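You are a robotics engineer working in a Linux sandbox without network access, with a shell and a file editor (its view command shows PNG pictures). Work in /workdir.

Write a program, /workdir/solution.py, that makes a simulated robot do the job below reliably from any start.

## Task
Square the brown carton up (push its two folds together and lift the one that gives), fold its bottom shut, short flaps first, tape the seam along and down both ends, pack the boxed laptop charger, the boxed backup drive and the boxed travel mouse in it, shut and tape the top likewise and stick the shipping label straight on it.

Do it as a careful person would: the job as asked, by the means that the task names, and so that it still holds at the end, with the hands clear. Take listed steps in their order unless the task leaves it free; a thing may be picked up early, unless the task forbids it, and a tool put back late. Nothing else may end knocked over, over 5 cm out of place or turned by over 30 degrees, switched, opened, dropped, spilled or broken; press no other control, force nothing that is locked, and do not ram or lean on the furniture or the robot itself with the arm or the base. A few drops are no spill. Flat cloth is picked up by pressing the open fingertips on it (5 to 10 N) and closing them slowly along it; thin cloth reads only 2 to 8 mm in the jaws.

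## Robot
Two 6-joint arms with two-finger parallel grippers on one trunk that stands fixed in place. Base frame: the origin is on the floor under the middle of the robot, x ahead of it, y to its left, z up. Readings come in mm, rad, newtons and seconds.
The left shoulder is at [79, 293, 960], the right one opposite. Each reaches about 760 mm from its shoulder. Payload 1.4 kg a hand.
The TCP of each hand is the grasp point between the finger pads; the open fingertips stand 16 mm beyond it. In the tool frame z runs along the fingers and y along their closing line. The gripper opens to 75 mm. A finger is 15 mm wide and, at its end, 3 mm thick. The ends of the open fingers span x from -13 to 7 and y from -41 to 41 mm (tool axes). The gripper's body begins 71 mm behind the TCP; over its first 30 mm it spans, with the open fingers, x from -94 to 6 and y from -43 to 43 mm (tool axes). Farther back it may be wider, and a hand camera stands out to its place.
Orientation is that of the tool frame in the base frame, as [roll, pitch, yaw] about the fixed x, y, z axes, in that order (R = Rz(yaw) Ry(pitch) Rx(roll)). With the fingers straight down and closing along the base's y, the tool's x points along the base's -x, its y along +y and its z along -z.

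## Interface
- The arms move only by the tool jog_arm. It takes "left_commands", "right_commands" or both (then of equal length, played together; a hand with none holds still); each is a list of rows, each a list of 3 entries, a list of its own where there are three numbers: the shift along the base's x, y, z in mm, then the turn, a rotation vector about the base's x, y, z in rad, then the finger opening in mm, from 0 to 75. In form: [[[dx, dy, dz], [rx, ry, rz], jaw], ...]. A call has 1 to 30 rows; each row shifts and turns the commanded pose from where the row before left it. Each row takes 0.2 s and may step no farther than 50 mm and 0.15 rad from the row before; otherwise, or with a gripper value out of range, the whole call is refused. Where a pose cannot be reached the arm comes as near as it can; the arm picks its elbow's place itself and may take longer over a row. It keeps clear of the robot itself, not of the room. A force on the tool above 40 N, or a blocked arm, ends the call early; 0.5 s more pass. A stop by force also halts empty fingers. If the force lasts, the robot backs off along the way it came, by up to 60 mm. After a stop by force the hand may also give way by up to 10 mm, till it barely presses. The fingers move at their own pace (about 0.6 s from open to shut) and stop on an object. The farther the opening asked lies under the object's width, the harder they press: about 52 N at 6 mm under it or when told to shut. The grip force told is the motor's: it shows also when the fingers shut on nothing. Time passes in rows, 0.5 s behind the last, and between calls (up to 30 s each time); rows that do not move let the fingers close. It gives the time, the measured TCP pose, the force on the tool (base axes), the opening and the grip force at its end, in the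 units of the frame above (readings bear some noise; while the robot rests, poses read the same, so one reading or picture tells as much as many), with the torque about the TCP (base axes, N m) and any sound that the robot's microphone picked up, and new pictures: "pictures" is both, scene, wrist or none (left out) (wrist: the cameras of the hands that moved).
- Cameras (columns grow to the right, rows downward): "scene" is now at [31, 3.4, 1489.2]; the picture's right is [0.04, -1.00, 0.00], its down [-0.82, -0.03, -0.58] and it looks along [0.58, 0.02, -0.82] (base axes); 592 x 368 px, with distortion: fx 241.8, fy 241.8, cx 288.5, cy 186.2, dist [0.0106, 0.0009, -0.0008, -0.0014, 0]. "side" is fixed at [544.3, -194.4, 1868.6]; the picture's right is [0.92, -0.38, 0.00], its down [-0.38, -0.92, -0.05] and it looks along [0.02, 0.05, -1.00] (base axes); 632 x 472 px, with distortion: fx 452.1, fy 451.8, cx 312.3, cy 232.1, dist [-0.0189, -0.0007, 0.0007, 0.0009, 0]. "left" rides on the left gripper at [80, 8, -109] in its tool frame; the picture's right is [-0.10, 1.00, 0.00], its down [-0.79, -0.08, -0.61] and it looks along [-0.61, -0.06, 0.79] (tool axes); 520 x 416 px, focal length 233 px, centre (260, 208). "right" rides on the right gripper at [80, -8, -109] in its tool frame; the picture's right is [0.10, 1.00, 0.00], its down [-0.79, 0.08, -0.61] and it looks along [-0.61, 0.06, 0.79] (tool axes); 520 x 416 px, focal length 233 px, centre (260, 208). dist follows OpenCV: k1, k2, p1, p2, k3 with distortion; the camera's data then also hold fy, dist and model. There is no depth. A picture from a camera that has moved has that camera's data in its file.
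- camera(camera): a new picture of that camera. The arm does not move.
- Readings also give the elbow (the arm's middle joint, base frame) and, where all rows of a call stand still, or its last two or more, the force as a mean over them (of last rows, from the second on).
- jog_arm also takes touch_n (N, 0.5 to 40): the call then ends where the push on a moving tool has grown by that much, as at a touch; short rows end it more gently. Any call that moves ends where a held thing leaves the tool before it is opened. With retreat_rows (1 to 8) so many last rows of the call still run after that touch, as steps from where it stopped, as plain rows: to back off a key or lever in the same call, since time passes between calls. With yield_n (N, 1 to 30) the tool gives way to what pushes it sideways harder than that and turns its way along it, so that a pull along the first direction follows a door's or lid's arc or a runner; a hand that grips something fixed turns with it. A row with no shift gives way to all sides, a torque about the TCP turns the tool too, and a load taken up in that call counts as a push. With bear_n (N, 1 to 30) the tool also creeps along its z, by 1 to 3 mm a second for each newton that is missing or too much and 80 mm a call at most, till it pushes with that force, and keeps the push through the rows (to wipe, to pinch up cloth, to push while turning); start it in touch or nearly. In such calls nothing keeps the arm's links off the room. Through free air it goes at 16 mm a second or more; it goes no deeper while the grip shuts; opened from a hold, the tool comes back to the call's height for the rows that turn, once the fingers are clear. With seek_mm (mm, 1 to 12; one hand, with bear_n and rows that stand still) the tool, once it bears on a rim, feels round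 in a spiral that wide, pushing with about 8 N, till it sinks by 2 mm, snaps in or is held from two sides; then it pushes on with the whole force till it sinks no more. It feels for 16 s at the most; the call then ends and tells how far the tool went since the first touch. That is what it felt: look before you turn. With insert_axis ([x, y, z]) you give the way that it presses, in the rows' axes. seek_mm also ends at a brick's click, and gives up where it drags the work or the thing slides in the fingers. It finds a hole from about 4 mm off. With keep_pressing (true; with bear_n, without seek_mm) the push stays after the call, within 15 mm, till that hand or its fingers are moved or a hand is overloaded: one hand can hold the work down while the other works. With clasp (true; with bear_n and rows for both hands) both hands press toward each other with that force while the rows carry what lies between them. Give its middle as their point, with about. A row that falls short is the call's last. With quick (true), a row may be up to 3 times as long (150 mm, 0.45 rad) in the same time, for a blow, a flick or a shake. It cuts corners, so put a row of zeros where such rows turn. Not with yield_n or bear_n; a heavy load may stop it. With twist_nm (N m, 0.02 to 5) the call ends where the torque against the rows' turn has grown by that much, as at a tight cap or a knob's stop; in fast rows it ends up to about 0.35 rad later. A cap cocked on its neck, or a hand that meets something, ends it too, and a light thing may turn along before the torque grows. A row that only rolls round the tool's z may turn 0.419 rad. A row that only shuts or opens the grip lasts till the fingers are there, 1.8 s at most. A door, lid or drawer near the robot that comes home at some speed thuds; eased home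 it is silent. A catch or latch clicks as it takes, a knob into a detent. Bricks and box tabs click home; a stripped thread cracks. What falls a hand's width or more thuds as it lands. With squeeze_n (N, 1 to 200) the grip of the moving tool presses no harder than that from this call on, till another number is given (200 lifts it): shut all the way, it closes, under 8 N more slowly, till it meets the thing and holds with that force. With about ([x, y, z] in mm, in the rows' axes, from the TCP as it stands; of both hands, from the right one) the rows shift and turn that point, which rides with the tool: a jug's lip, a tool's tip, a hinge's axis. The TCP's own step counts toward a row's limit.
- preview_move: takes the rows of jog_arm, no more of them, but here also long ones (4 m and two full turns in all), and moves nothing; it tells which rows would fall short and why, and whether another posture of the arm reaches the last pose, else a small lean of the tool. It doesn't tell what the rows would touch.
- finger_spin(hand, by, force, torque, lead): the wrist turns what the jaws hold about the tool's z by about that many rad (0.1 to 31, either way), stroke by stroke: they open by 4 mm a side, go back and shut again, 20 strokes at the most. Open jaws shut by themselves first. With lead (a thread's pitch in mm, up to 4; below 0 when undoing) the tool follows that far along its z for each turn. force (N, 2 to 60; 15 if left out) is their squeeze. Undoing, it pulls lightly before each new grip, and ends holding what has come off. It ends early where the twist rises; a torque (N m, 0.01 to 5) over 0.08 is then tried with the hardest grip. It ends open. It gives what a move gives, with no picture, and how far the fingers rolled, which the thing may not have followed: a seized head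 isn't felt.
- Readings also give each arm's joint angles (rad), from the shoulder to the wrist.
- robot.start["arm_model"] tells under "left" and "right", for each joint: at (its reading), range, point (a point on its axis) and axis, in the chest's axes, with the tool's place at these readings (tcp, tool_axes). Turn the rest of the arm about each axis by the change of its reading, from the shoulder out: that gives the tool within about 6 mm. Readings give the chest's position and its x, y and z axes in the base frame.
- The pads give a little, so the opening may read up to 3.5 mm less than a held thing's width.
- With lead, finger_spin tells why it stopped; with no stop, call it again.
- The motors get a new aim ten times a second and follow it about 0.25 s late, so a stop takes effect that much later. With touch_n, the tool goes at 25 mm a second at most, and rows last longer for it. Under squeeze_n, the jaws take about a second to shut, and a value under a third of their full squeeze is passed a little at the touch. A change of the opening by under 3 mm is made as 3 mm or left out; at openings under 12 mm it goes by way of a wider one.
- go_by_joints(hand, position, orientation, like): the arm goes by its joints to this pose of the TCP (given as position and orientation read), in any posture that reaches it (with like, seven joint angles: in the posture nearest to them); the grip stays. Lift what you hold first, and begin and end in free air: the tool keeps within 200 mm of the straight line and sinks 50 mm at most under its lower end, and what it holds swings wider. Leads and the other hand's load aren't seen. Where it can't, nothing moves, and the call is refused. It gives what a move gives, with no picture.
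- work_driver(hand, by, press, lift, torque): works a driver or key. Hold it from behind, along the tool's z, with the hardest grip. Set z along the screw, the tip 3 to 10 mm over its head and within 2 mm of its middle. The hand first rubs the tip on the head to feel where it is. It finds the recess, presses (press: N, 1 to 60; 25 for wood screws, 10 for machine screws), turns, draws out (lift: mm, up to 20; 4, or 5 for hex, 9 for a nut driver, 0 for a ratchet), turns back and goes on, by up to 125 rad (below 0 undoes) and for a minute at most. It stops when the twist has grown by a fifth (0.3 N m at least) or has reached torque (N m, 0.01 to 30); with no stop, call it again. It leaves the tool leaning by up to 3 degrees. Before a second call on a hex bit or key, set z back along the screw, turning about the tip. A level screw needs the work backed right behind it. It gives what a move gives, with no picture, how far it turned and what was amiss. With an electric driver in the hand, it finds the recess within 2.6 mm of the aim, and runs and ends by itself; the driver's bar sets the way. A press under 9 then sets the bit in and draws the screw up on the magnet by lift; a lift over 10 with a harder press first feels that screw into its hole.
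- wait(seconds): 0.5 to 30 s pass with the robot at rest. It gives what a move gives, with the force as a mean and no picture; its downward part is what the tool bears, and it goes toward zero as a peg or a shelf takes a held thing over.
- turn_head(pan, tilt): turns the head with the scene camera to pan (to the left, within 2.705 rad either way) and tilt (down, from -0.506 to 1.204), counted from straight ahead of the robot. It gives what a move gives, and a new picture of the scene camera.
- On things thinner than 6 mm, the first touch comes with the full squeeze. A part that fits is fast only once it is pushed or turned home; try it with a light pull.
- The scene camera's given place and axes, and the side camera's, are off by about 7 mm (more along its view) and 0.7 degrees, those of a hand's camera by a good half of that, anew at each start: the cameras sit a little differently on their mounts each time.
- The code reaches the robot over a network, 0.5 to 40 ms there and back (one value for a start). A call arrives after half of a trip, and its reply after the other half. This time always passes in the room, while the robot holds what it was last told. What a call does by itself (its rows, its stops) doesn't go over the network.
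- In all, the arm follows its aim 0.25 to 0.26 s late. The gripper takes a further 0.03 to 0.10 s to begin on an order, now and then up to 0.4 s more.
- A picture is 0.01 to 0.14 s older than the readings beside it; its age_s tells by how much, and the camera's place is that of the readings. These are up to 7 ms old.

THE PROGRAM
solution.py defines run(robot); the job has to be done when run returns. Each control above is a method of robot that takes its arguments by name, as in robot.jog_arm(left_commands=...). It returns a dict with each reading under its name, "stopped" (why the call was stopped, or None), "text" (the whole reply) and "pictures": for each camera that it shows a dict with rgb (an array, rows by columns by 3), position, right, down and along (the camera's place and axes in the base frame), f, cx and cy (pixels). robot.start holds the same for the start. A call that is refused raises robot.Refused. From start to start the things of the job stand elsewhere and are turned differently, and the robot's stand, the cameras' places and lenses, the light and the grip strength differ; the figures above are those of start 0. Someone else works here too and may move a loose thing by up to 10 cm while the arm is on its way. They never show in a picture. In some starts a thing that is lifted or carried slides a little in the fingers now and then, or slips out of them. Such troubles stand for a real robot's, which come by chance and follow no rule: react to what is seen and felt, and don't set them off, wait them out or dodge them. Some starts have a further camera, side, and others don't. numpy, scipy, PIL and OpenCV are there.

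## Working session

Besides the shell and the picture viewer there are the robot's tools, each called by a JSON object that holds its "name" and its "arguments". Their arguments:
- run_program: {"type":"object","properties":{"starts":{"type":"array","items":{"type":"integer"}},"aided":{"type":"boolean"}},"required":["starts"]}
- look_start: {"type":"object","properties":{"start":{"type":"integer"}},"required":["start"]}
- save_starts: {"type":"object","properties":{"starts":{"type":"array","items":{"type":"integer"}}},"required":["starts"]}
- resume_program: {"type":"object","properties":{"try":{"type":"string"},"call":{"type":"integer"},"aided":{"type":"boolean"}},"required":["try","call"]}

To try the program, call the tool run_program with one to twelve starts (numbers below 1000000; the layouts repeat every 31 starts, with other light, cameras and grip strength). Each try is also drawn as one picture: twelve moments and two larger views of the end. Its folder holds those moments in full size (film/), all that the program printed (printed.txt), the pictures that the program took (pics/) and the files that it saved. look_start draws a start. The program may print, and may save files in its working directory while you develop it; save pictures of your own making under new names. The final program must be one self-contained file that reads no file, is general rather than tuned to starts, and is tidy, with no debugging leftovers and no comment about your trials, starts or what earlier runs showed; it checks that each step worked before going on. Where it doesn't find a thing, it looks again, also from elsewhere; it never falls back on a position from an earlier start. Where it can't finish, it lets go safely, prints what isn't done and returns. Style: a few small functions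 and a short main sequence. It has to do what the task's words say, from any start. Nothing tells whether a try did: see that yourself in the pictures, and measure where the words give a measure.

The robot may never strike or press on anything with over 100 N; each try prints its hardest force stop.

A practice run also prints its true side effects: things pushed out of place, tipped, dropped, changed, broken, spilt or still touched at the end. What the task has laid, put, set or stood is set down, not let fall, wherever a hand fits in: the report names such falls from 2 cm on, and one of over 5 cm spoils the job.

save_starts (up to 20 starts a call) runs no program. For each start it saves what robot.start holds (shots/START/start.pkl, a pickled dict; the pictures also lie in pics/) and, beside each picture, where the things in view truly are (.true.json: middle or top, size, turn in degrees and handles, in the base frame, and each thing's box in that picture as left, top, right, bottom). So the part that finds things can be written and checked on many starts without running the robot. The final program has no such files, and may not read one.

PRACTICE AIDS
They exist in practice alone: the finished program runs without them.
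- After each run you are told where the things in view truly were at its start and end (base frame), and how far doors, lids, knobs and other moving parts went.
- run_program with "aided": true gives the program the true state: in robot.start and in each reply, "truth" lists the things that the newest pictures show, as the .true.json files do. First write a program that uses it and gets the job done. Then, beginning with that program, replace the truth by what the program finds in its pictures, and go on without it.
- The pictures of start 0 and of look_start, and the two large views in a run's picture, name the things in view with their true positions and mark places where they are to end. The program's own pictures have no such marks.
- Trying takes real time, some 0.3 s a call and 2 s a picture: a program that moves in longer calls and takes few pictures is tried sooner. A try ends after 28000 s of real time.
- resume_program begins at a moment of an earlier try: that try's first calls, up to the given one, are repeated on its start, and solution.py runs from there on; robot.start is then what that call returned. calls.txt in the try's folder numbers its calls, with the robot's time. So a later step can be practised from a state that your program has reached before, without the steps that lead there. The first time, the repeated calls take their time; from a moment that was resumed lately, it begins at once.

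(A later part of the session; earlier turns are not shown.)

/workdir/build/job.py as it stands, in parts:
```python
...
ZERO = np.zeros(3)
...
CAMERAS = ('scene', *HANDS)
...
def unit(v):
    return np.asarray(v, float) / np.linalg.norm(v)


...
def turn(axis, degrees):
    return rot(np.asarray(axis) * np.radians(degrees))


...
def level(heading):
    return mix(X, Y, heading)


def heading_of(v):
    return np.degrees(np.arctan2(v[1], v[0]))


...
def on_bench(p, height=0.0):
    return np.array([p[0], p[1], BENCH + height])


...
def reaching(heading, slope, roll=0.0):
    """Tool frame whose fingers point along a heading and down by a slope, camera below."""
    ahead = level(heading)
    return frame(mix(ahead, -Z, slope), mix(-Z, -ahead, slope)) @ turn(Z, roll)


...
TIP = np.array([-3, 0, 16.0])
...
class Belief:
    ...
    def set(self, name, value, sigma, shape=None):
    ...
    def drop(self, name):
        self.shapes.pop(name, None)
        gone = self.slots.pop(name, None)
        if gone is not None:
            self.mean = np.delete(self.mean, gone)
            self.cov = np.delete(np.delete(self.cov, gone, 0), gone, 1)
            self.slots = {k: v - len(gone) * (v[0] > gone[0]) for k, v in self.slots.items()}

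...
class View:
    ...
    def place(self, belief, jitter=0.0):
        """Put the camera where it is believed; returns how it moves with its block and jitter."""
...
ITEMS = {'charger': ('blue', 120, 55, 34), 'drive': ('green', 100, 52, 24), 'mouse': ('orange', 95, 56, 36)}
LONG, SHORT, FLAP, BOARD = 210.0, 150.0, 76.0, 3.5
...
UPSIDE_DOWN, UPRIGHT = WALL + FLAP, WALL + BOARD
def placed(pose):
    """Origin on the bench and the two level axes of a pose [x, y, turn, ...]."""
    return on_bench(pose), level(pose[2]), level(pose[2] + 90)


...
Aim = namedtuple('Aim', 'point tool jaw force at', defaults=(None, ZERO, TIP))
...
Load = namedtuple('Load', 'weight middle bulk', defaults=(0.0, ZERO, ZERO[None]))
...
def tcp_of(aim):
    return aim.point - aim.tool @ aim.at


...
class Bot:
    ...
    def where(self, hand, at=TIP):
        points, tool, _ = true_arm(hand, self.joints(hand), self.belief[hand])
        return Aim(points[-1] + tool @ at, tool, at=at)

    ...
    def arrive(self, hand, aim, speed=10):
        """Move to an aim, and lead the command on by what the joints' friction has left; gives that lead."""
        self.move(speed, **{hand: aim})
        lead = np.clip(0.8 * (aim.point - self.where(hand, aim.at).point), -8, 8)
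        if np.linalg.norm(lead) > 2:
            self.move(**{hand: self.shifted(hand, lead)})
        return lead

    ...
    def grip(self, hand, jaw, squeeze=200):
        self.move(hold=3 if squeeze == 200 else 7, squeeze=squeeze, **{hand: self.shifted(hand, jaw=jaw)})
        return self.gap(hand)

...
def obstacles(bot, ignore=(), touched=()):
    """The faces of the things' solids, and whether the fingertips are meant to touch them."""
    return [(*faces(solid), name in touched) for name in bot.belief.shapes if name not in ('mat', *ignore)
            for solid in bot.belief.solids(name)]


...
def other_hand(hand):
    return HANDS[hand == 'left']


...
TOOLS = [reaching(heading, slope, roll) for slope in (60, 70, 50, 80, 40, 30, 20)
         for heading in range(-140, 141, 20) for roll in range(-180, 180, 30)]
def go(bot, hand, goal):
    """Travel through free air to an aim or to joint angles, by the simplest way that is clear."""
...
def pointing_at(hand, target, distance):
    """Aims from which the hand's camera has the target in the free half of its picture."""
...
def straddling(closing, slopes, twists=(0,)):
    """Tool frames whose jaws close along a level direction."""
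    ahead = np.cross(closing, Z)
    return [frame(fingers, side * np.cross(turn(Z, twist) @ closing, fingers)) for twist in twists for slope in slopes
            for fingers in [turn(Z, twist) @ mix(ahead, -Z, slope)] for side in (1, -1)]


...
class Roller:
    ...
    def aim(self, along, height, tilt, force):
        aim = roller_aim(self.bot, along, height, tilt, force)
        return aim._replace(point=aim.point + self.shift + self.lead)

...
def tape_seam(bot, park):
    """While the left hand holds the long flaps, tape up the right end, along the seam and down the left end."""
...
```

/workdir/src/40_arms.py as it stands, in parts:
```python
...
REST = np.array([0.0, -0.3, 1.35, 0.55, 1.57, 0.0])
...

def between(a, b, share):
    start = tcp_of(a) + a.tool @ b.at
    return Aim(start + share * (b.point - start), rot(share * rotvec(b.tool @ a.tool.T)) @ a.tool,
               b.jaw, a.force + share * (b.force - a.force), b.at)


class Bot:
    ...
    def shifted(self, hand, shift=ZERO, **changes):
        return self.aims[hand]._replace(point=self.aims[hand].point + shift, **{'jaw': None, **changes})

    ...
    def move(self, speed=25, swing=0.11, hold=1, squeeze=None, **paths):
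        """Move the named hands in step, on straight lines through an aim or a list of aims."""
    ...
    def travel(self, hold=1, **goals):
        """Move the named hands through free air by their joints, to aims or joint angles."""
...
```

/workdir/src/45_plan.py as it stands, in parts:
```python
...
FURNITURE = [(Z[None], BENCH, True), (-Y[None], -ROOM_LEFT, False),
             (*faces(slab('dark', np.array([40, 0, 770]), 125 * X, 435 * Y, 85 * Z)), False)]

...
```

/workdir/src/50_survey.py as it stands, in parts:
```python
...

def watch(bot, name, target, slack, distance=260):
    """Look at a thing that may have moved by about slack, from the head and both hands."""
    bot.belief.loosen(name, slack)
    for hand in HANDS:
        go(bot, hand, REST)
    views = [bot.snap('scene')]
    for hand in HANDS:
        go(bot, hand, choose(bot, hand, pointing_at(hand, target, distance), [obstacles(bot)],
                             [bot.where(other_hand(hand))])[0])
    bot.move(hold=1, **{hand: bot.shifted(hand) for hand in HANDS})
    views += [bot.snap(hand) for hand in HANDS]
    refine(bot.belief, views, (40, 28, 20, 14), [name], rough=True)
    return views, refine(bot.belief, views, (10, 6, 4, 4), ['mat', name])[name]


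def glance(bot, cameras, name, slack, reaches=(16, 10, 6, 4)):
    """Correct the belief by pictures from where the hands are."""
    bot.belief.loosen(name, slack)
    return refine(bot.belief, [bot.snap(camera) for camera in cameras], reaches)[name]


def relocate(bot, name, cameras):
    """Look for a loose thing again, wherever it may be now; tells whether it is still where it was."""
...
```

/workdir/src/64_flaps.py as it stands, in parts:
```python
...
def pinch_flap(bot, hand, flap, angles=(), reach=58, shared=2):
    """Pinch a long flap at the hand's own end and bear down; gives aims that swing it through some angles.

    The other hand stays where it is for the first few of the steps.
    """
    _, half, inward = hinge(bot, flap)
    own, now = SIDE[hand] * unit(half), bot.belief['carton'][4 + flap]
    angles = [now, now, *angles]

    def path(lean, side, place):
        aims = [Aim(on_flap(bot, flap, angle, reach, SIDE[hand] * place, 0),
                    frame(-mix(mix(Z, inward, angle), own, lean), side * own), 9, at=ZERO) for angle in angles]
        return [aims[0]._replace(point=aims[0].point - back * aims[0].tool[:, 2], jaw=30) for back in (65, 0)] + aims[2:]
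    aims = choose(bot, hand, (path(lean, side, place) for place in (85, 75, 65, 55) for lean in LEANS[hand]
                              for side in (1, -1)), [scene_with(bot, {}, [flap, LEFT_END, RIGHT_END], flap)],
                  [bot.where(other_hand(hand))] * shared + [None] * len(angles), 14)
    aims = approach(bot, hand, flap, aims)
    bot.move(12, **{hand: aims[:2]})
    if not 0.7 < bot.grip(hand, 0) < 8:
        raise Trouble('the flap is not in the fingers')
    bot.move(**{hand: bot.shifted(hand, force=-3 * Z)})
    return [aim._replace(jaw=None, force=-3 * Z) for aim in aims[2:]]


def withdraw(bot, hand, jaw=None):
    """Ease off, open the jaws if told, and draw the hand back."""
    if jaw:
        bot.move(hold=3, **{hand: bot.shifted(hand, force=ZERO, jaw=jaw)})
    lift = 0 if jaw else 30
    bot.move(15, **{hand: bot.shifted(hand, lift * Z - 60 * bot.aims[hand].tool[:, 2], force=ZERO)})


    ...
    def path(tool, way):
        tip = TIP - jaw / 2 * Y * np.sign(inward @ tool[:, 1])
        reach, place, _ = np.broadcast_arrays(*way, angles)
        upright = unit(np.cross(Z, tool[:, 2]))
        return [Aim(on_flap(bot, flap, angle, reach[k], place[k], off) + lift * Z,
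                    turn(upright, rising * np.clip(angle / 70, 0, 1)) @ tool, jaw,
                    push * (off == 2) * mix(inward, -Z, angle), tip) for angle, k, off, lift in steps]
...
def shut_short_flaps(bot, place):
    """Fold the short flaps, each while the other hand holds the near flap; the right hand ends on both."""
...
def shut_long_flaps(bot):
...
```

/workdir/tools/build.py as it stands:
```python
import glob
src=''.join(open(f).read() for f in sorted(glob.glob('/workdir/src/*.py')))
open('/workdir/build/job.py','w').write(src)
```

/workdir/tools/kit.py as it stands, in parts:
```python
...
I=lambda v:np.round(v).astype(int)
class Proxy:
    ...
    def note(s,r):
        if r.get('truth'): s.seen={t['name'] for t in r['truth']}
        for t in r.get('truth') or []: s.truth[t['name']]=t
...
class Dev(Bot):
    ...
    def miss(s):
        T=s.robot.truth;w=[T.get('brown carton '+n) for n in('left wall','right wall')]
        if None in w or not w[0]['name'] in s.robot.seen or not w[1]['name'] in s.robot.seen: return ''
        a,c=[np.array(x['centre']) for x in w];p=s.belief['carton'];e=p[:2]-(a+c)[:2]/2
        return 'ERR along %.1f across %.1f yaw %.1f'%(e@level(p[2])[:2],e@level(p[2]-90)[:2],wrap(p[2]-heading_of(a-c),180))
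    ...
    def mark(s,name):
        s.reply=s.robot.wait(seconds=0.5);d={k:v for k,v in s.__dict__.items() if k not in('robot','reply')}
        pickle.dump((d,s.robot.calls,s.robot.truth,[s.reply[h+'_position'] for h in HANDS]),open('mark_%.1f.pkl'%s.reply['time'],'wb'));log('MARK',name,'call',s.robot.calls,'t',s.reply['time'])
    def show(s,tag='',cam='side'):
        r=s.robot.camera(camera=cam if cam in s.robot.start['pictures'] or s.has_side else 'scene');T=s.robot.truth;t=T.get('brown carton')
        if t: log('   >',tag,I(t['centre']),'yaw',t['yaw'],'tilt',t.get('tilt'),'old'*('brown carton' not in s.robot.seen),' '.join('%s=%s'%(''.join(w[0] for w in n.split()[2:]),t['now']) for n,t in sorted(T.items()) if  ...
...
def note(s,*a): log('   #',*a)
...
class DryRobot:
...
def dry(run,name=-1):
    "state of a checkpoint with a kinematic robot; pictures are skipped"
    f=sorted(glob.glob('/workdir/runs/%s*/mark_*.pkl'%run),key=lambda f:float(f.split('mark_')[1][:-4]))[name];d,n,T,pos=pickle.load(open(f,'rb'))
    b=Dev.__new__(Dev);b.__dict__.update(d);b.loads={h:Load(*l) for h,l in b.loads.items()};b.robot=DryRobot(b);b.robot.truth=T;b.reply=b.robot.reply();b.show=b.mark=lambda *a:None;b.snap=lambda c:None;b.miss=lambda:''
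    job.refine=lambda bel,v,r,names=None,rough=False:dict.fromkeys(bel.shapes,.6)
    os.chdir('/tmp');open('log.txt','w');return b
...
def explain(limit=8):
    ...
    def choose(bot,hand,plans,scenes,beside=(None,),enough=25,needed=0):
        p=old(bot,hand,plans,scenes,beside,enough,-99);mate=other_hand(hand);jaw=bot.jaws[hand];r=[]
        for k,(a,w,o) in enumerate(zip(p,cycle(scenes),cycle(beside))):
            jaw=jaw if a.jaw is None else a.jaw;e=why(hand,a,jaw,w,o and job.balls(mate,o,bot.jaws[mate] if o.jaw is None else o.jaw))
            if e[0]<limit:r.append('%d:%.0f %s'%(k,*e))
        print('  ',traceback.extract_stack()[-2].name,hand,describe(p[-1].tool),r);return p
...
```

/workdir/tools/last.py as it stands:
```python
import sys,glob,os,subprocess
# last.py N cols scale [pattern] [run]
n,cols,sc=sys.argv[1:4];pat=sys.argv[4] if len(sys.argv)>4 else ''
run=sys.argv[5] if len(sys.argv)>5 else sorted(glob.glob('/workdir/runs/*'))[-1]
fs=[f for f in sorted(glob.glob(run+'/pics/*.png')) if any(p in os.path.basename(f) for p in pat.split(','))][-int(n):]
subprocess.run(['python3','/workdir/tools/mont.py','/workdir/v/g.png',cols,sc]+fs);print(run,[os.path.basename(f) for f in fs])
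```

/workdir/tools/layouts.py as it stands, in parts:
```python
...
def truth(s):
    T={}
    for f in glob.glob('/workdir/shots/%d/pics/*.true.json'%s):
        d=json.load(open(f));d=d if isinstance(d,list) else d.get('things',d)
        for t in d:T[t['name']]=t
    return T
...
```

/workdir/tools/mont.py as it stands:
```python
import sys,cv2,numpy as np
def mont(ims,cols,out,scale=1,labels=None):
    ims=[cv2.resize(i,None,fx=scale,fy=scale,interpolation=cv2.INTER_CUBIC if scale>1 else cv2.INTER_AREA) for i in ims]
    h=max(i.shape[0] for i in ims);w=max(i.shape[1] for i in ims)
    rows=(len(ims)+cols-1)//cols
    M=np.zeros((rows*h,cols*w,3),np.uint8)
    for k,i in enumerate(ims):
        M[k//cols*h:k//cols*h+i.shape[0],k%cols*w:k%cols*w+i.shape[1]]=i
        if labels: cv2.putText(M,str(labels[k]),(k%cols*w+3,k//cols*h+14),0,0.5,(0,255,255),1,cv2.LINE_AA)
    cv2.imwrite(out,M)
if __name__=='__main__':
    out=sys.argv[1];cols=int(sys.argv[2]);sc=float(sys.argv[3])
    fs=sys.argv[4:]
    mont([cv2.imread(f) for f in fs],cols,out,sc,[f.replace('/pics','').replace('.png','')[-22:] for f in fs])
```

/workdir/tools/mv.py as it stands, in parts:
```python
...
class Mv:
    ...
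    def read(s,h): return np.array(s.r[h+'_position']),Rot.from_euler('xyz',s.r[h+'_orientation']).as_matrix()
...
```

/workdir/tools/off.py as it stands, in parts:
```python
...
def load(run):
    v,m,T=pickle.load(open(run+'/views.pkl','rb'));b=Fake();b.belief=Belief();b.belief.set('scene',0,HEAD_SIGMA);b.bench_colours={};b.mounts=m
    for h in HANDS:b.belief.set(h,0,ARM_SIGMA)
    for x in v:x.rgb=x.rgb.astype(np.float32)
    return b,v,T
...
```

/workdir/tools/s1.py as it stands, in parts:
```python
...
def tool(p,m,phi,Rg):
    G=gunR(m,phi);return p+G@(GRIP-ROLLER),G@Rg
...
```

```bash
cd /workdir && python3 - <<'EOF'
p='src/64_flaps.py';s=open(p).read()
s=s.replace('''        return [aims[0]._replace(point=aims[0].point - back * aims[0].tool[:, 2], jaw=30) for back in (65, 0)] + aims[2:]
''','''        return [backed(aims[0], 65, 30), backed(aims[0], 0, 30), *aims[2:], backed(aims[-1], 50, 14)]
''')
s=s.replace('''    return [aim._replace(jaw=None, force=-3 * Z) for aim in aims[2:]]
''','''    return [aim._replace(jaw=None, force=-3 * Z) for aim in aims[2:-1]]
''')
s=s.replace('''    lift = 0 if jaw else 30
    bot.move(15, **{hand: bot.shifted(hand, lift * Z - 60 * bot.aims[hand].tool[:, 2], force=ZERO)})
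''','''    bot.move(15, **{hand: backed(bot.shifted(hand, (0 if jaw else 30) * Z, force=ZERO), 50)})
''')
open(p,'w').write(s)
p='src/40_arms.py';s=open(p).read()
s=s.replace('''def between(a, b, share):''','''def backed(aim, distance, jaw=None):
    return aim._replace(point=aim.point - distance * aim.tool[:, 2], jaw=jaw)


def between(a, b, share):''')
open(p,'w').write(s)
EOF
python3 tools/build.py
cat > tools/g5.py <<'EOF'
import sys; sys.path.insert(0,'/workdir/tools')
from kit import *
explain(6)
for x,y,psi in eval(sys.argv[1]):
  for rm in eval(sys.argv[2]):
    b=dry('035');b.belief.set('carton',[x,y,psi,-16*(rm>100),0,0,0,-5],[1]*8,partial(box_shape,rm));b.travel(left=REST,right=REST)
    print(x,y,psi,rm);shut_short_flaps(b,[x,y,psi]);shut_long_flaps(b)
EOF
time python3 tools/g5.py "[(450,-165,132),(470,-175,132)]" "[94.5]" | cut -c1-250
```

```text
450 -165 132 94.5
   pinch_flap left (-39, 49, 12) []
   flap_path right (72, 77, 15) ['4:4 [  3  13 -27]~w-3', '5:3 [  3  18 -41]~w-3', '6:2 arm9~otherarm1']
   pinch_flap right (-33, 64, 16) []
   flap_path left (-48, 40, -90) []
   flap_path right (42, 70, 0) []
   pinch_flap left (-29, 6, 73) ['3:2 [-35  -3 -12]~other[-76  20 -56]', '4:1 [-35   9 -12]~other[-76  20 -56]', '5:4 [-90 -20 -71]~w-2', '6:-1 [-76 -20 -56]~w-2', '7:1 arm3~w2']
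   flap_path left (-38, 40, 0) []
   flap_path right (80, 60, 0) []
   pinch_flap left (-68, 23, -42) ['6:2 [-23  13 -27]~w-1']
   flap_path left (-48, 50, 0) []
470 -175 132 94.5
   pinch_flap left (-39, 49, 12) []
   flap_path right (72, 72, 30) ['2:-0 [3 4 3]~w-5t', '4:4 [  3  13 -27]~w-3', '5:1 [  3 -20 -56]~w-3', '6:1 [  3   5 -71]~w-3']
   pinch_flap right (-33, 64, 16) []
   flap_path left (-48, 40, -90) []
   flap_path right (42, 70, 0) []
   pinch_flap left (-29, 6, 73) ['6:5 [-76  -4 -56]~w-2', '7:1 arm3~w2']
   flap_path left (-38, 40, 0) []
   flap_path right (-60, 60, 30) []
   pinch_flap left (-61, 16, -40) ['6:2 [-23  13 -27]~w-1']
   flap_path left (-48, 30, 0) ['5:2 [ 3 -2  3]~w-3t']
real	0m7.551s
user	0m7.600s
sys	0m0.065s
```

```bash
cd /workdir && python3 - <<'EOF'
p='src/64_flaps.py';s=open(p).read()
s=s.replace('''backed(aims[-1], 50, 14)]''','''slid_off(aims[-1], 14)]''')
s=s.replace('''    bot.move(15, **{hand: backed(bot.shifted(hand, (0 if jaw else 30) * Z, force=ZERO), 50)})
''','''    bot.move(15, **{hand: slid_off(bot.shifted(hand, (0 if jaw else 30) * Z))})
''')
s=s.replace('''def withdraw(bot, hand, jaw=None):''','''def slid_off(aim, jaw=None):
    """The fingertips drawn back along the fingers; a hand that lies low raises its wrist meanwhile."""
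    fingers = aim.tool[:, 2]
    return Aim(tcp_of(aim) + aim.tool @ TIP - 55 * fingers,
               turn(unit(np.cross(Z, fingers)), 20 * (fingers[2] > -0.4)) @ aim.tool, jaw)


def withdraw(bot, hand, jaw=None):''')
open(p,'w').write(s)
p='src/45_plan.py';s=open(p).read()
s=s.replace('125 * X, 435 * Y, 85 * Z','138 * X, 448 * Y, 96 * Z')
open(p,'w').write(s)
EOF
python3 tools/build.py; python3 tools/g5.py "[(450,-165,132),(445,-160,135),(470,-175,132)]" "[94.5]" | cut -c1-250
```

```text
450 -165 132 94.5
   pinch_flap left (-39, 49, 12) []
   flap_path right (72, 77, 15) ['4:4 [  3  13 -27]~w-3', '5:3 [  3  18 -41]~w-3', '6:2 arm9~otherarm1']
   pinch_flap right (-33, 64, 16) []
   flap_path left (-48, 40, -90) []
   flap_path right (42, 70, 0) []
   pinch_flap left (-38, 23, 72) ['4:3 [-21  -2   3]~other[-62  18 -41]', '6:2 arm3~w2']
   flap_path left (-38, 40, 0) []
   flap_path right (80, 60, 0) []
   pinch_flap left (-68, 43, -42) ['6:2 [-23  13 -27]~w-1']
   flap_path left (-48, 50, 0) []
445 -160 135 94.5
   pinch_flap left (-36, 49, 12) []
   flap_path right (75, 72, 30) ['2:-0 [3 4 3]~w-5t', '4:4 [  3  13 -27]~w-3', '5:1 [  3 -20 -56]~w-3', '6:1 [  3   5 -71]~w-3']
   pinch_flap right (-30, 64, 16) []
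   flap_path left (-45, 40, -90) []
   flap_path right (45, 70, 0) []
   pinch_flap left (-35, 23, 72) ['3:-2 [-35  -3 -12]~other[-76  20 -56]', '4:-2 [-35   9 -12]~other[-76  20 -56]', '5:6 arm3~w2', '6:-4 [  3 -18 -41]~w-6t']
   flap_path left (-35, 40, 0) []
   flap_path right (80, 60, 0) []
   pinch_flap left (-65, 43, -42) ['6:2 [-23  13 -27]~w-1']
   flap_path left (-45, 50, 0) []
470 -175 132 94.5
   pinch_flap left (-39, 49, 12) []
   flap_path right (72, 72, 30) ['2:-0 [3 4 3]~w-5t', '4:4 [  3  13 -27]~w-3', '5:1 [  3 -20 -56]~w-3', '6:1 [  3   5 -71]~w-3']
   pinch_flap right (-33, 64, 16) []
   flap_path left (-48, 40, -90) []
   flap_path right (42, 70, 0) []
   pinch_flap left (-38, 23, 72) []
   flap_path left (-38, 40, 0) []
   flap_path right (-60, 60, 30) []
   pinch_flap left (-61, 36, -40) ['6:2 [-23  13 -27]~w-1']
   flap_path left (-48, 30, 0) ['5:2 [ 3 -2  3]~w-3t']
```

```bash
cd /workdir && ls runs/058_start1/pics runs/059_start1/pics | tr '\n' ' '; python3 - <<'EOF'
import json,glob
f=sorted(glob.glob('/workdir/shots/1/pics/*side*.true.json'))[0]
for t in json.load(open(f)):
    if 'label' in t['name']: print(t)
EOF
python3 tools/last.py 9 3 0.8 "" runs/059_start1
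```

```text
runs/058_start1/pics: 326_right.json 326_right.png 329_left.json 329_left.png 331_left.json 331_left.png 334_left.json 334_left.png 337_left.json 337_left.png 339_left.json 339_left.png 342_left.json 342_left.png 343_side.json 343_side.png 345_left.json 345_left.png 346_side.json 346_side.png 347_scene.json 347_scene.png  runs/059_start1/pics: 352_left.json 352_left.png 353_side.json 353_side.png 355_left.json 355_left.png 356_side.json 356_side.png 358_left.json 358_left.png 359_side.json 359_side.png 364_side.json 364_side.png 365_left.json 365_left.png 367_side.json 367_side.png 368_left.json 368_left.png 371_left.json 371_left.png 373_left.json 373_left.png 374_side.json 374_side.png 376_left.json 376_left.png 380_left.json 380_left.png 381_side.json 381_side.png runs/059_start1 ['365_left.png', '367_side.png', '368_left.png', '371_left.png', '373_left.png', '374_side.png', '376_left.png', '380_left.png', '381_side.png']Traceback (most recent call last):
  File "<stdin>", line 4, in <module>
TypeError: string indices must be integers, not 'str'
```

View /workdir/v/g.png

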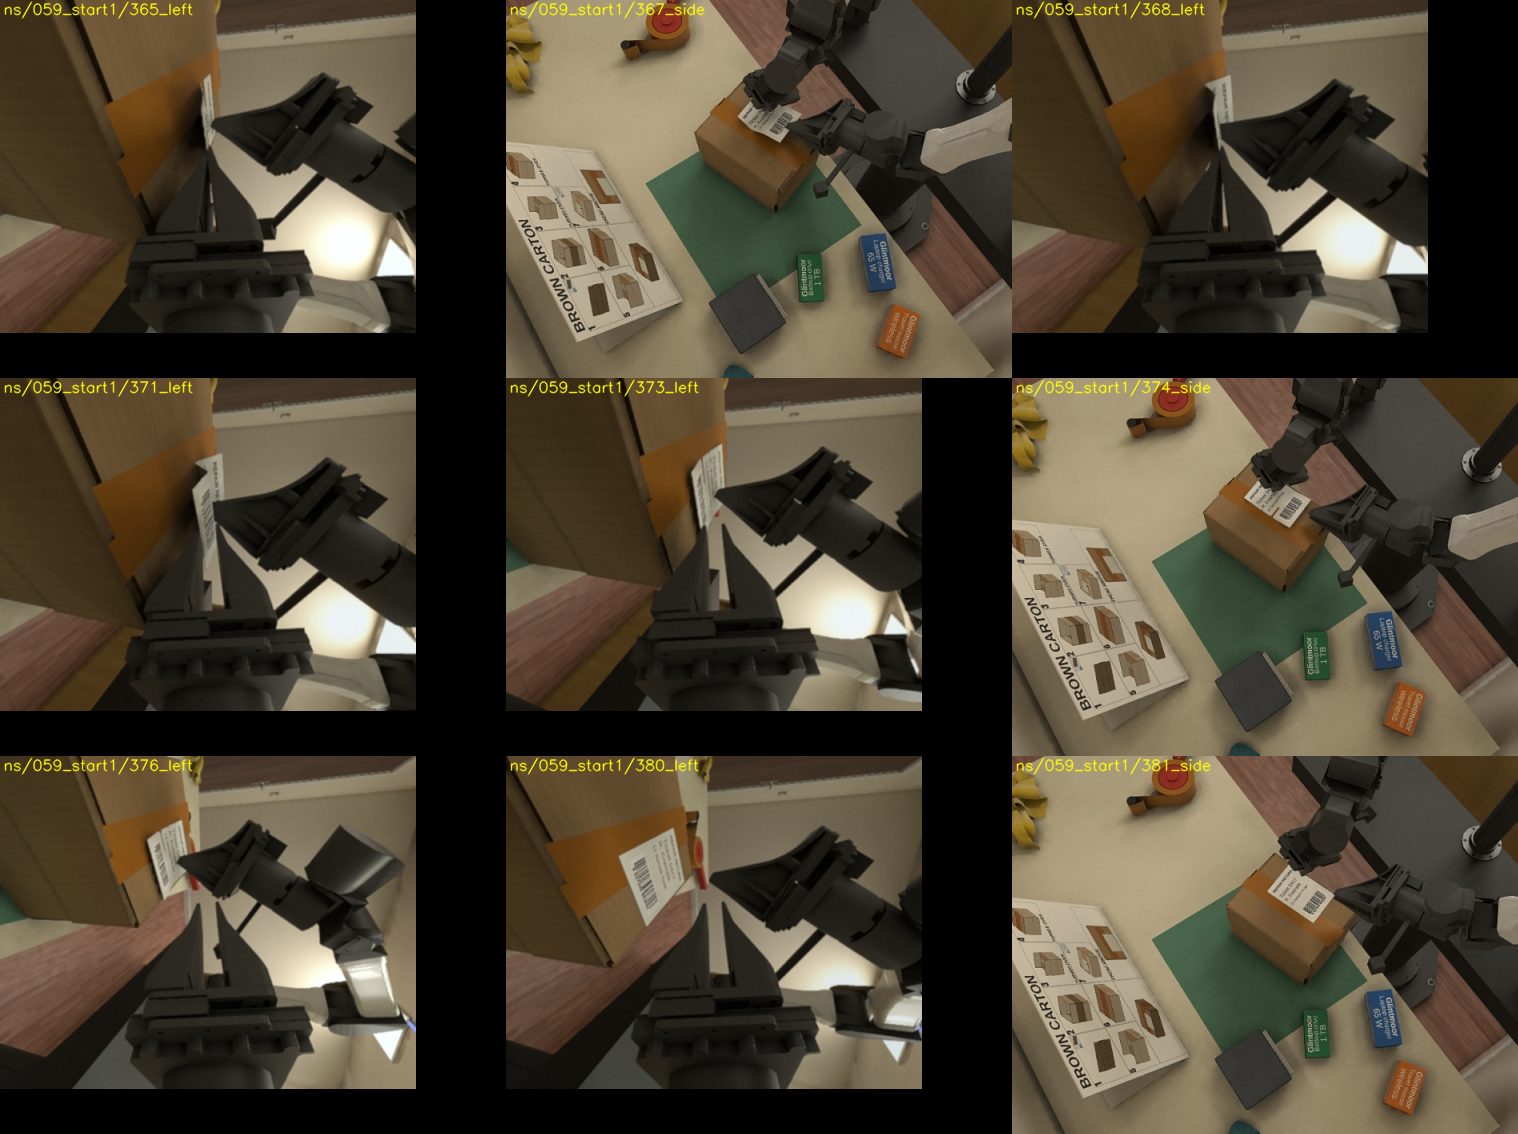

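```bash
cd /workdir && cat > src/72_label.py <<'EOF'


# ---------------------------------------------------------------- the label

LABEL_LONG, LABEL_WIDE, FEEDER_TOP, OFF_SEAM = 114.0, 76.0, 75.0, 18.0


def label_aim(point, heading, slope, grasp, jaw=None, along=2.0):
    """The hand on the end of a label that points along a heading and down; a place along the label is at point."""
    return Aim(point, reaching(heading, slope) @ grasp, jaw, at=along * grasp[2])


def peel_path(bot, grasp):
    origin, _, v = placed(bot.belief['feeder'])
    end, heading = origin - LABEL_LONG / 2 * v + FEEDER_TOP * Z, heading_of(v)
    return [label_aim(end + out * v + up * Z, heading, 20, grasp, jaw) for out, up, jaw in
            ((-56, 20, 30), (0, 0, 30), (-20, 6, 0), (-80, 46, 0), (-90, 110, 0))]


def on_top(bot, along, across, up=0.0):
    """A point over the shut carton, measured from the middle of the label's place."""
    origin, u, v = placed(bot.belief['carton'])
    return origin + along * u + (OFF_SEAM + across) * v + (UPRIGHT + BOARD / 2 + up) * Z


def lay_path(bot, grasp):
    """Aims that touch the label's free end down, and then draw the open fingers off it."""
    heading = bot.belief['carton'][2] - 180
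    return [label_aim(on_top(bot, back - LABEL_LONG / 2, 0, up), heading, slope, grasp, jaw, LABEL_LONG + 2)
            for back, up, slope, jaw in ((0, 50, 25, 0), (0, 8, 25, 0), (0, 0, 15, 0), (40, 8, 15, 12), (70, 50, 25, 12))]


def label_grasp(bot):
    grasps = [turn(Z, roll) @ turn(Y, lean) for lean in (0, 12, -12, 24, -24, 36, -36) for roll in (90, -90)]
    walls = obstacles(bot, touched=['feeder', 'carton'])
    aims = choose(bot, 'left', (peel_path(bot, grasp) + lay_path(bot, grasp) for grasp in grasps), [walls], enough=12)
    return reaching(bot.belief['feeder'][2] + 90, 20).T @ aims[0].tool


def take_label(bot):
    """Pinch the end of the label that overhangs the feeder, and draw it off; gives the grasp."""
    go(bot, 'right', REST)
    look_at(bot, 'left', on_bench(bot.belief['feeder'], FEEDER_TOP))
    relocate(bot, 'feeder', ['scene', 'left'])
    grasp = label_grasp(bot)
    go(bot, 'left', peel_path(bot, grasp)[0])
    bot.note('fit', glance(bot, ['scene', 'left'], 'feeder', [3, 3, 2]), bot.belief['feeder'])
    aims = peel_path(bot, grasp)
    lead = bot.arrive('left', aims[1])
    bot.show('at label', 'left')
    bot.grip('left', 0)
    bot.move(5, left=aims[2]._replace(point=aims[2].point + lead))
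    bot.move(8, left=aims[3:])
    outline = list(product((-LABEL_WIDE / 2, LABEL_WIDE / 2), (-10, 10), np.linspace(0, LABEL_LONG, 4)))
    bot.loads['left'] = Load(bulk=np.array(outline)[:, [1, 0, 2]] @ grasp)
    bot.show('label')
    return grasp


def dab(bot, aim):
    bot.move(15, hold=0, right=[aim._replace(point=aim.point + up * Z) for up in (10, 3)])
    bot.move(right=aim._replace(force=-12 * Z))
    bot.move(hold=0, right=aim._replace(point=aim.point + 10 * Z))


def stick_label(bot, grasp):
    """Lay the label along the seam, pin its free end, let go, and press it on all over."""
    go(bot, 'left', lay_path(bot, grasp)[0])
    bot.note('fit', glance(bot, CAMERAS, 'carton', [4, 4, 2, 0.3, 1, 1, 1, 1]), bot.belief['carton'], bot.miss())
    aims, along = lay_path(bot, grasp), level(bot.belief['carton'][2])
    pin = choose(bot, 'right', ([Aim(on_top(bot, -38, 0, up), tool, 0) for up in (45, 12, 0)] for tool in TOOLS
                                if tool[2, 2] < -0.7 and -0.2 < along @ tool[:, 2] < 0.3),
                 [obstacles(bot, touched=['carton'])], aims[2:3], 20)
    bot.move(10, left=aims[1])
    bot.arrive('left', aims[2], 8)
    bot.loads['left'] = Load()
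    go(bot, 'right', pin[0])
    bot.move(8, right=pin[1:])
    bot.move(right=bot.shifted('right', force=-8 * Z))
    bot.show('pinned', 'left')
    bot.grip('left', 12)
    bot.move(8, left=aims[3:])
    bot.show('laid', 'left')
    go(bot, 'left', REST)
    bot.move(right=pin[0])
    spots = [(place, across) for place in (-19, 0, 19) for across in (0, 14, 28, -14, -28)]
    aims = choose(bot, 'right', ([Aim(on_top(bot, *spot), tool, 54) for spot in spots]
                                 for tool in straddling(along, (80, 70, 60))), [obstacles(bot, ['carton'])])
    go(bot, 'right', aims[0]._replace(point=aims[0].point + 45 * Z))
    for aim in aims:
        dab(bot, aim)
    withdraw(bot, 'right')
    go(bot, 'right', REST)
EOF
python3 - <<'EOF'
p='/workdir/src/50_survey.py';s=open(p).read()
s=s.replace('''def watch(bot, name, target, slack, distance=260):''','''def look_at(bot, hand, target):
    go(bot, hand, choose(bot, hand, pointing_at(hand, target, 260), [obstacles(bot)], [bot.where(other_hand(hand))])[0])


def watch(bot, name, target, slack):''')
s=s.replace('''        go(bot, hand, choose(bot, hand, pointing_at(hand, target, distance), [obstacles(bot)],
                             [bot.where(other_hand(hand))])[0])
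''','''        look_at(bot, hand, target)
''')
open(p,'w').write(s)
EOF
python3 tools/build.py
cat > tools/g7.py <<'EOF'
import sys; sys.path.insert(0,'/workdir/tools')
from kit import *
L=pickle.load(open('/workdir/tools/layouts.pkl','rb'))
explain(10)
for k in range(31):
    b=dry('035')
    for n in ITEMS:b.belief.drop(n)
    b.belief.set('carton',[462,-170,130,0,90,90,90,90],[1]*8,partial(box_shape,UPRIGHT));b.belief.set('feeder',L[k]['feeder'],[1]*3,feeder_shape);b.travel(left=REST,right=REST)
    print(k,I(L[k]['feeder']),end='');g=label_grasp(b)
stick_label(b,g) if 0 else 0
EOF
python3 tools/g7.py | cut -c1-170
```

```text
0 [607  66 -94]   label_grasp left (-50, 25, 90) []
1 [614 120 -90]   label_grasp left (-50, 25, 90) []
2 [585 103 -60]   label_grasp left (-89, 20, 75) []
3 [614 184 -84]   label_grasp left (-50, 25, 90) []
4 [547  96 -97]   label_grasp left (-50, 25, 90) []
5 [592 166 -99]   label_grasp left (-50, 25, 90) []
6 [627 175 -99]   label_grasp left (-50, 25, 90) []
7 [581  83 -72]   label_grasp left (-76, 23, 79) []
8 [672  68 -84]   label_grasp left (-50, 25, -90) []
9 [662 112 -94]   label_grasp left (-50, 25, 90) []
10 [562 112 -83]   label_grasp left (-50, 25, 90) []
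11 [664  70 -90]   label_grasp left (-50, 25, -90) []
12 [664 144 -99]   label_grasp left (-50, 25, 90) []
13 [535 115 -72]   label_grasp left (-50, 25, 90) []
14 [626  91 -52]   label_grasp left (-89, 20, -105) ['0:8 room[ 37  50 120 -60 126 114]', '3:5 room[ 41  44 123 -56 129 116]', '4:3 room[ 42  31 123 -43 130 116]', '7:-4 
15 [672  63 -91]   label_grasp left (-50, 25, -90) []
16 [664  70 -90]   label_grasp left (-50, 25, -90) []
17 [651  66 -92]   label_grasp left (-50, 25, 90) []
18 [ 582  101 -124]   label_grasp left (-50, 25, 90) []
19 [572  68 -91]   label_grasp left (-50, 25, 90) []
20 [666 164 -99]   label_grasp left (-50, 25, 90) []
21 [664  70 -90]   label_grasp left (-50, 25, -90) []
22 [ 639  -45 -135]   label_grasp left (-50, 25, 90) []
23 [664  70 -90]   label_grasp left (-50, 25, -90) []
24 [646 159 -90]   label_grasp left (-50, 25, 90) []
25 [753  65 -94]   label_grasp left (-50, 25, 90) []
26 [639  67 -94]   label_grasp left (-50, 25, 90) []
27 [659  93 -94]   label_grasp left (-50, 25, 90) []
28 [605 185 -77]   label_grasp left (-50, 25, 90) []
29 [671  59 -80]   label_grasp left (-50, 25, -90) []
30 [559  92 -92]   label_grasp left (-50, 25, 90) []
```

```bash
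cd /workdir && tools/sol <<'EOF'
b.edge=(X,280.);place=[462,-170,132]
shut_short_flaps(b,place);shut_long_flaps(b);b.mark('top shut')
tape_seam(b,[425,-590,32]);b.show('taped');b.mark('top taped')
b.note(watch(b,'carton',on_bench(b.belief['carton'],90),[8,8,4,1,1,1,1,1])[1],b.belief['carton'],b.miss());b.mark('watched')
stick_label(b,take_label(b));b.note(b.robot.truth['shipping label'])
watch(b,'carton',on_bench(b.belief['carton'],90),[8,8,4,1,1,1,1,1]);b.mark('labelled')
EOF
```

```text
(no output)
```

{"name": "resume_program", "arguments": {"try": "103_start1", "call": 489, "aided": true}}

```text
start 1: the program ran to its end; ended at 1301 s after 275 calls; force stops 0; side effects: none; picture: runs/105_start1/film.png
truly, at the start (base frame, mm): brown carton middle [450.0, -115.0, 742.0], turned -90.0 degrees; boxed laptop charger middle [350.0, 186.0, 757.0], turned 62.0 degrees; brown carton inside top [410.0, -115.0, 818.0], turned -90.0 degrees; boxed backup drive middle [489.0, 132.0, 752.0], turned -122.0 degrees; boxed travel mouse middle [402.0, 323.0, 758.0], turned 32.0 degrees; shipping label middle [614.0, 120.0, 815.0], turned -90.0 degrees; brown carton left bottom flap middle [370.0, -85.0, 748.0], turned to 0.0 degrees (shut 90.0, open 0.0); brown carton front bottom flap middle [366.0, -115.0, 742.0], turned to 0.0 degrees (shut 90.0, open 0.0); brown carton left wall middle [450.0, -85.0, 748.0], turned to 2.0 degrees (shut 90.0, open 0.0); brown carton back bottom flap middle [366.0, -265.0, 751.0], turned to 0.0 degrees (shut 90.0, open 0.0); brown carton back wall middle [450.0, -265.0, 751.0], turned to 178.0 degrees (shut 90.0, open 0.0); brown carton left top flap middle [530.0, -85.0, 748.0], turned to 0.0 degrees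 (shut 90.0, open 0.0); brown carton front top flap middle [534.0, -115.0, 742.0], turned to 0.0 degrees (shut 90.0, open 0.0); brown carton back top flap middle [534.0, -265.0, 751.0], turned to 0.0 degrees (shut 90.0, open 0.0); label feeder middle [640.0, 120.0, 777.0], turned -90.0 degrees
truly, at the end (base frame, mm): brown carton middle [496.0, -122.0, 787.0], turned -57.0 degrees; shipping label middle [415.0, -174.0, 835.0], turned -147.0 degrees; brown carton left top flap middle [397.0, -108.0, 829.0], turned to 89.8 degrees (shut 90.0, open 0.0); brown carton back top flap middle [402.0, -189.0, 833.0], turned to 90.1 degrees (shut 90.0, open 0.0); brown carton front top flap middle [464.0, -143.0, 833.0], turned to 90.0 degrees (shut 90.0, open 0.0); brown carton right top flap middle [470.0, -224.0, 829.0], turned to 89.8 degrees (shut 90.0, open 0.0); brown carton back wall middle [370.0, -210.0, 787.0], turned to 92.0 degrees (shut 90.0, open 0.0); brown carton left wall middle [374.0, -77.0, 787.0], turned to 88.0 degrees (shut 90.0, open 0.0); brown carton right wall middle [492.0, -255.0, 787.0], turned to 88.0 degrees (shut 90.0, open 0.0); label feeder middle [640.0, 120.0, 777.0], turned -90.0 degrees; red tape gun middle [400.0, -614.0, 769.0], turned 31.0 degrees
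truly, parts that move: brown carton left bottom flap turns from 90 (shut) to 0 (open) degrees: 0 at the start, 0 to 89.8 on the way, 89.7 at the end; brown carton front bottom flap turns from 90 (shut) to 0 (open) degrees: 0 at the start, 0 to 90.1 on the way, 90 at the end; brown carton left wall turns from 90 (shut) to 0 (open) degrees: 2 at the start, 2 to 88.1 on the way, 88 at the end; brown carton back bottom flap turns from 90 (shut) to 0 (open) degrees: 0 at the start, 0 to 90.1 on the way, 90 at the end; brown carton back wall turns from 90 (shut) to 0 (open) degrees: 178 at the start, 91.9 to 178 on the way, 92 at the end; brown carton left top flap turns from 90 (shut) to 0 (open) degrees: 0 at the start, 0 to 90.7 on the way, 89.8 at the end; brown carton front top flap turns from 90 (shut) to 0 (open) degrees: 0 at the start, -5.5 to 90.2 on the way, 90 at the end; brown carton back top flap turns from 90 (shut) to 0 (open) degrees: 0 at the start, -9.6 to 90.3 on the way, 90.1 at the end
```

```bash
cd /workdir; grep -E "MARK|>|heard|fit|ease|FAIL|TROUB|#.*ERR|label" runs/105_start1/log.txt | sed -E 's/ +/ /g' | cut -c1-200 | tail -48; grep -E "^dab" runs/105_start1/log.txt | head -6; python3 tools/last.py 12 4 0.65
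```

```text
 # ease right 4 (42, 70, 0)
 # fit 0.45 [ 463.3 -164. 131.4 2. 73.3 40.3 -1.6 -5.5] ERR along -1.2 across -0.0 yaw 0.0
 > right [ 519 -111 787] yaw -49.0 tilt 90 ftf=-5.4 lbf=89.7 ltf=89.9 lw=88.0 rbf=89.7 rtf=89.7 
 > covered [ 519 -111 787] yaw -49.0 tilt 90 ftf=-5.4 lbf=89.7 ltf=90.1 lw=88.0 rbf=89.7 rtf=89.9 
 # ease left 6 (-50, 10, -6)
 # fit 0.46 [ 462.7 -163.9 131.2 2. 83.1 92.4 -1.5 -4.7] ERR along -0.8 across -0.4 yaw -0.1
 # ease left 17 (-39, 40, 0)
 # ease right 20 (80, 60, 0)
 # fit 0.55 [ 462.5 -164.6 130.2 2.5 83.8 87.9 -1.9 70.6] ERR along -1.2 across -0.3 yaw -0.1
 > left away [ 495 -120 787] yaw -57.0 tilt 90 bbf=90.0 fbf=90.0 ftf=55.4 lbf=89.7 ltf=88.6 lw=88.0 rbf=89.7 rtf=86.1 
 > far down [ 495 -120 787] yaw -57.0 tilt 90 bbf=90.0 fbf=90.0 ftf=64.5 lbf=89.7 ltf=88.9 lw=88.0 rbf=89.7 rtf=87.2 
 # ease left 2 (-49, 20, 2)
 # fit 0.53 [ 432.4 -165. 122.8 1.4 85.7 84.4 -2. 93. ] ERR along -1.2 across -0.9 yaw -0.3
 > released [ 496 -122 787] yaw -57.0 tilt 90 btf=32.3 ftf=75.7 ltf=89.2 lw=88.0 rbf=89.7 rtf=88.3 
 # ease left 20 (-49, 50, 0)
 # fit 0.53 [ 433.3 -167.4 123.3 1.7 83.8 82.3 32.5 81.3] ERR along -2.0 across -0.3 yaw 0.1
 > left [ 496 -122 787] yaw -57.0 tilt 90 btf=86.2 ftf=86.2 ltf=89.6 lw=88.0 rbf=89.7 rtf=89.6 
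 > shut [ 496 -122 787] yaw -57.0 tilt 90 btf=90.3 ftf=90.1 ltf=90.0 lw=88.0 rbf=89.7 rtf=90.0 
MARK top shut call 580 t 1029.6
 # gun fit 0.6774193548387096
 ~ heard: rip, snap, rip
 # heard ['rip', 'rip', 'snap', 'rip', 'rip', 'rip']
 # heard ['rip', 'rip', 'rip', 'rip', 'rip']
 # ease left -3 (-77, 40, -45)
 # heard ['rip', 'rip', 'rip', 'rip', 'rip', 'rip', 'rip']
 ~ heard: snap, rip
 # heard ['rip', 'rip', 'rip', 'snap', 'rip', 'rip']
 ~ heard: snap
 > taped [ 496 -121 787] yaw -57.0 tilt 90 
MARK top taped call 667 t 1164.9
 # ease left 25 (-76, 55, 0)
 # ease right 25 (45, 55, 0)
 # 0.6930835734870316 [ 432.8 -166.5 123.4 2.2 88.1 88.5 90.2 89.7] ERR along -1.5 across -0.6 yaw 0.1
MARK watched call 676 t 1177.1
 # ease left 25 (-43, 55, 0)
 # ease left 12 (0, 20, 90)
 # fit 0.3694029850746269 [612.3 119.5 -89.4]
 > at label [ 496 -121 787] yaw -57.0 tilt 90 btf=90.1 ftf=90.1 ltf=89.8 lw=88.0 rtf=89.8 
 > label [ 496 -121 787] yaw -57.0 tilt 90 btf=90.1 ftf=90.1 ltf=89.8 lw=88.0 rtf=89.8 
 # fit 0.5481171548117155 [ 432.9 -166.2 123.5 2.2 87.7 85.6 91.1 89.9] ERR along -1.2 across -0.4 yaw 0.2
 # ease right 20 (20, 60, -30)
 > pinned [ 496 -122 787] yaw -57.0 tilt 90 btf=90.1 ftf=90.0 ltf=89.8 lw=88.0 rtf=89.8 
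 > laid [ 496 -122 787] yaw -57.0 tilt 90 btf=90.1 ftf=90.0 ltf=89.8 lw=88.0 rtf=89.8 
 # ease right 25 (33, 80, 0)
 # {'name': 'shipping label', 'centre': [415.0, -174.0, 835.0], 'size': [76.0, 114.0, 0.0], 'yaw': -147.0, 'tilt': 0, 'foot_top_z': [835.0, 836.0]}
 # ease left 25 (-76, 55, 0)
 # ease right 25 (45, 55, 0)
MARK labelled call 764 t 1301.1
dab:1680 1231 r [ 426 -195  841] e [-2 -3  2] [-1  0  1] F [0 0 1] g54 
dab:1681 1232 r [ 424 -195  835] e [-4 -3 -1] [0 0 1] F [-1 -1 12] g54 
dab:1682 1233 r [ 429 -194  841] e [ 1 -2 -6] [0 0 1] F [ 0 -1 -1] g54 
dab:1680 1234 r [ 414 -202  838] e [-3 -2 -1] [0 1 0] F [1 1 0] g54 
dab:1681 1236 r [ 413 -202  835] e [-4 -3 -1] [0 1 0] F [ 0 -1 12] g54 
dab:1682 1237 r [ 417 -202  843] e [ 0 -2 -3] [0 0 0] F [ 0  0 -1] g54 
/workdir/runs/105_start1 ['745_scene.png', '746_left.png', '749_left.png', '753_side.png', '755_scene.png', '756_left.png', '757_right.png', '764_left.png', '767_left.png', '821_scene.png', '825_left.png', '826_right.png']
```

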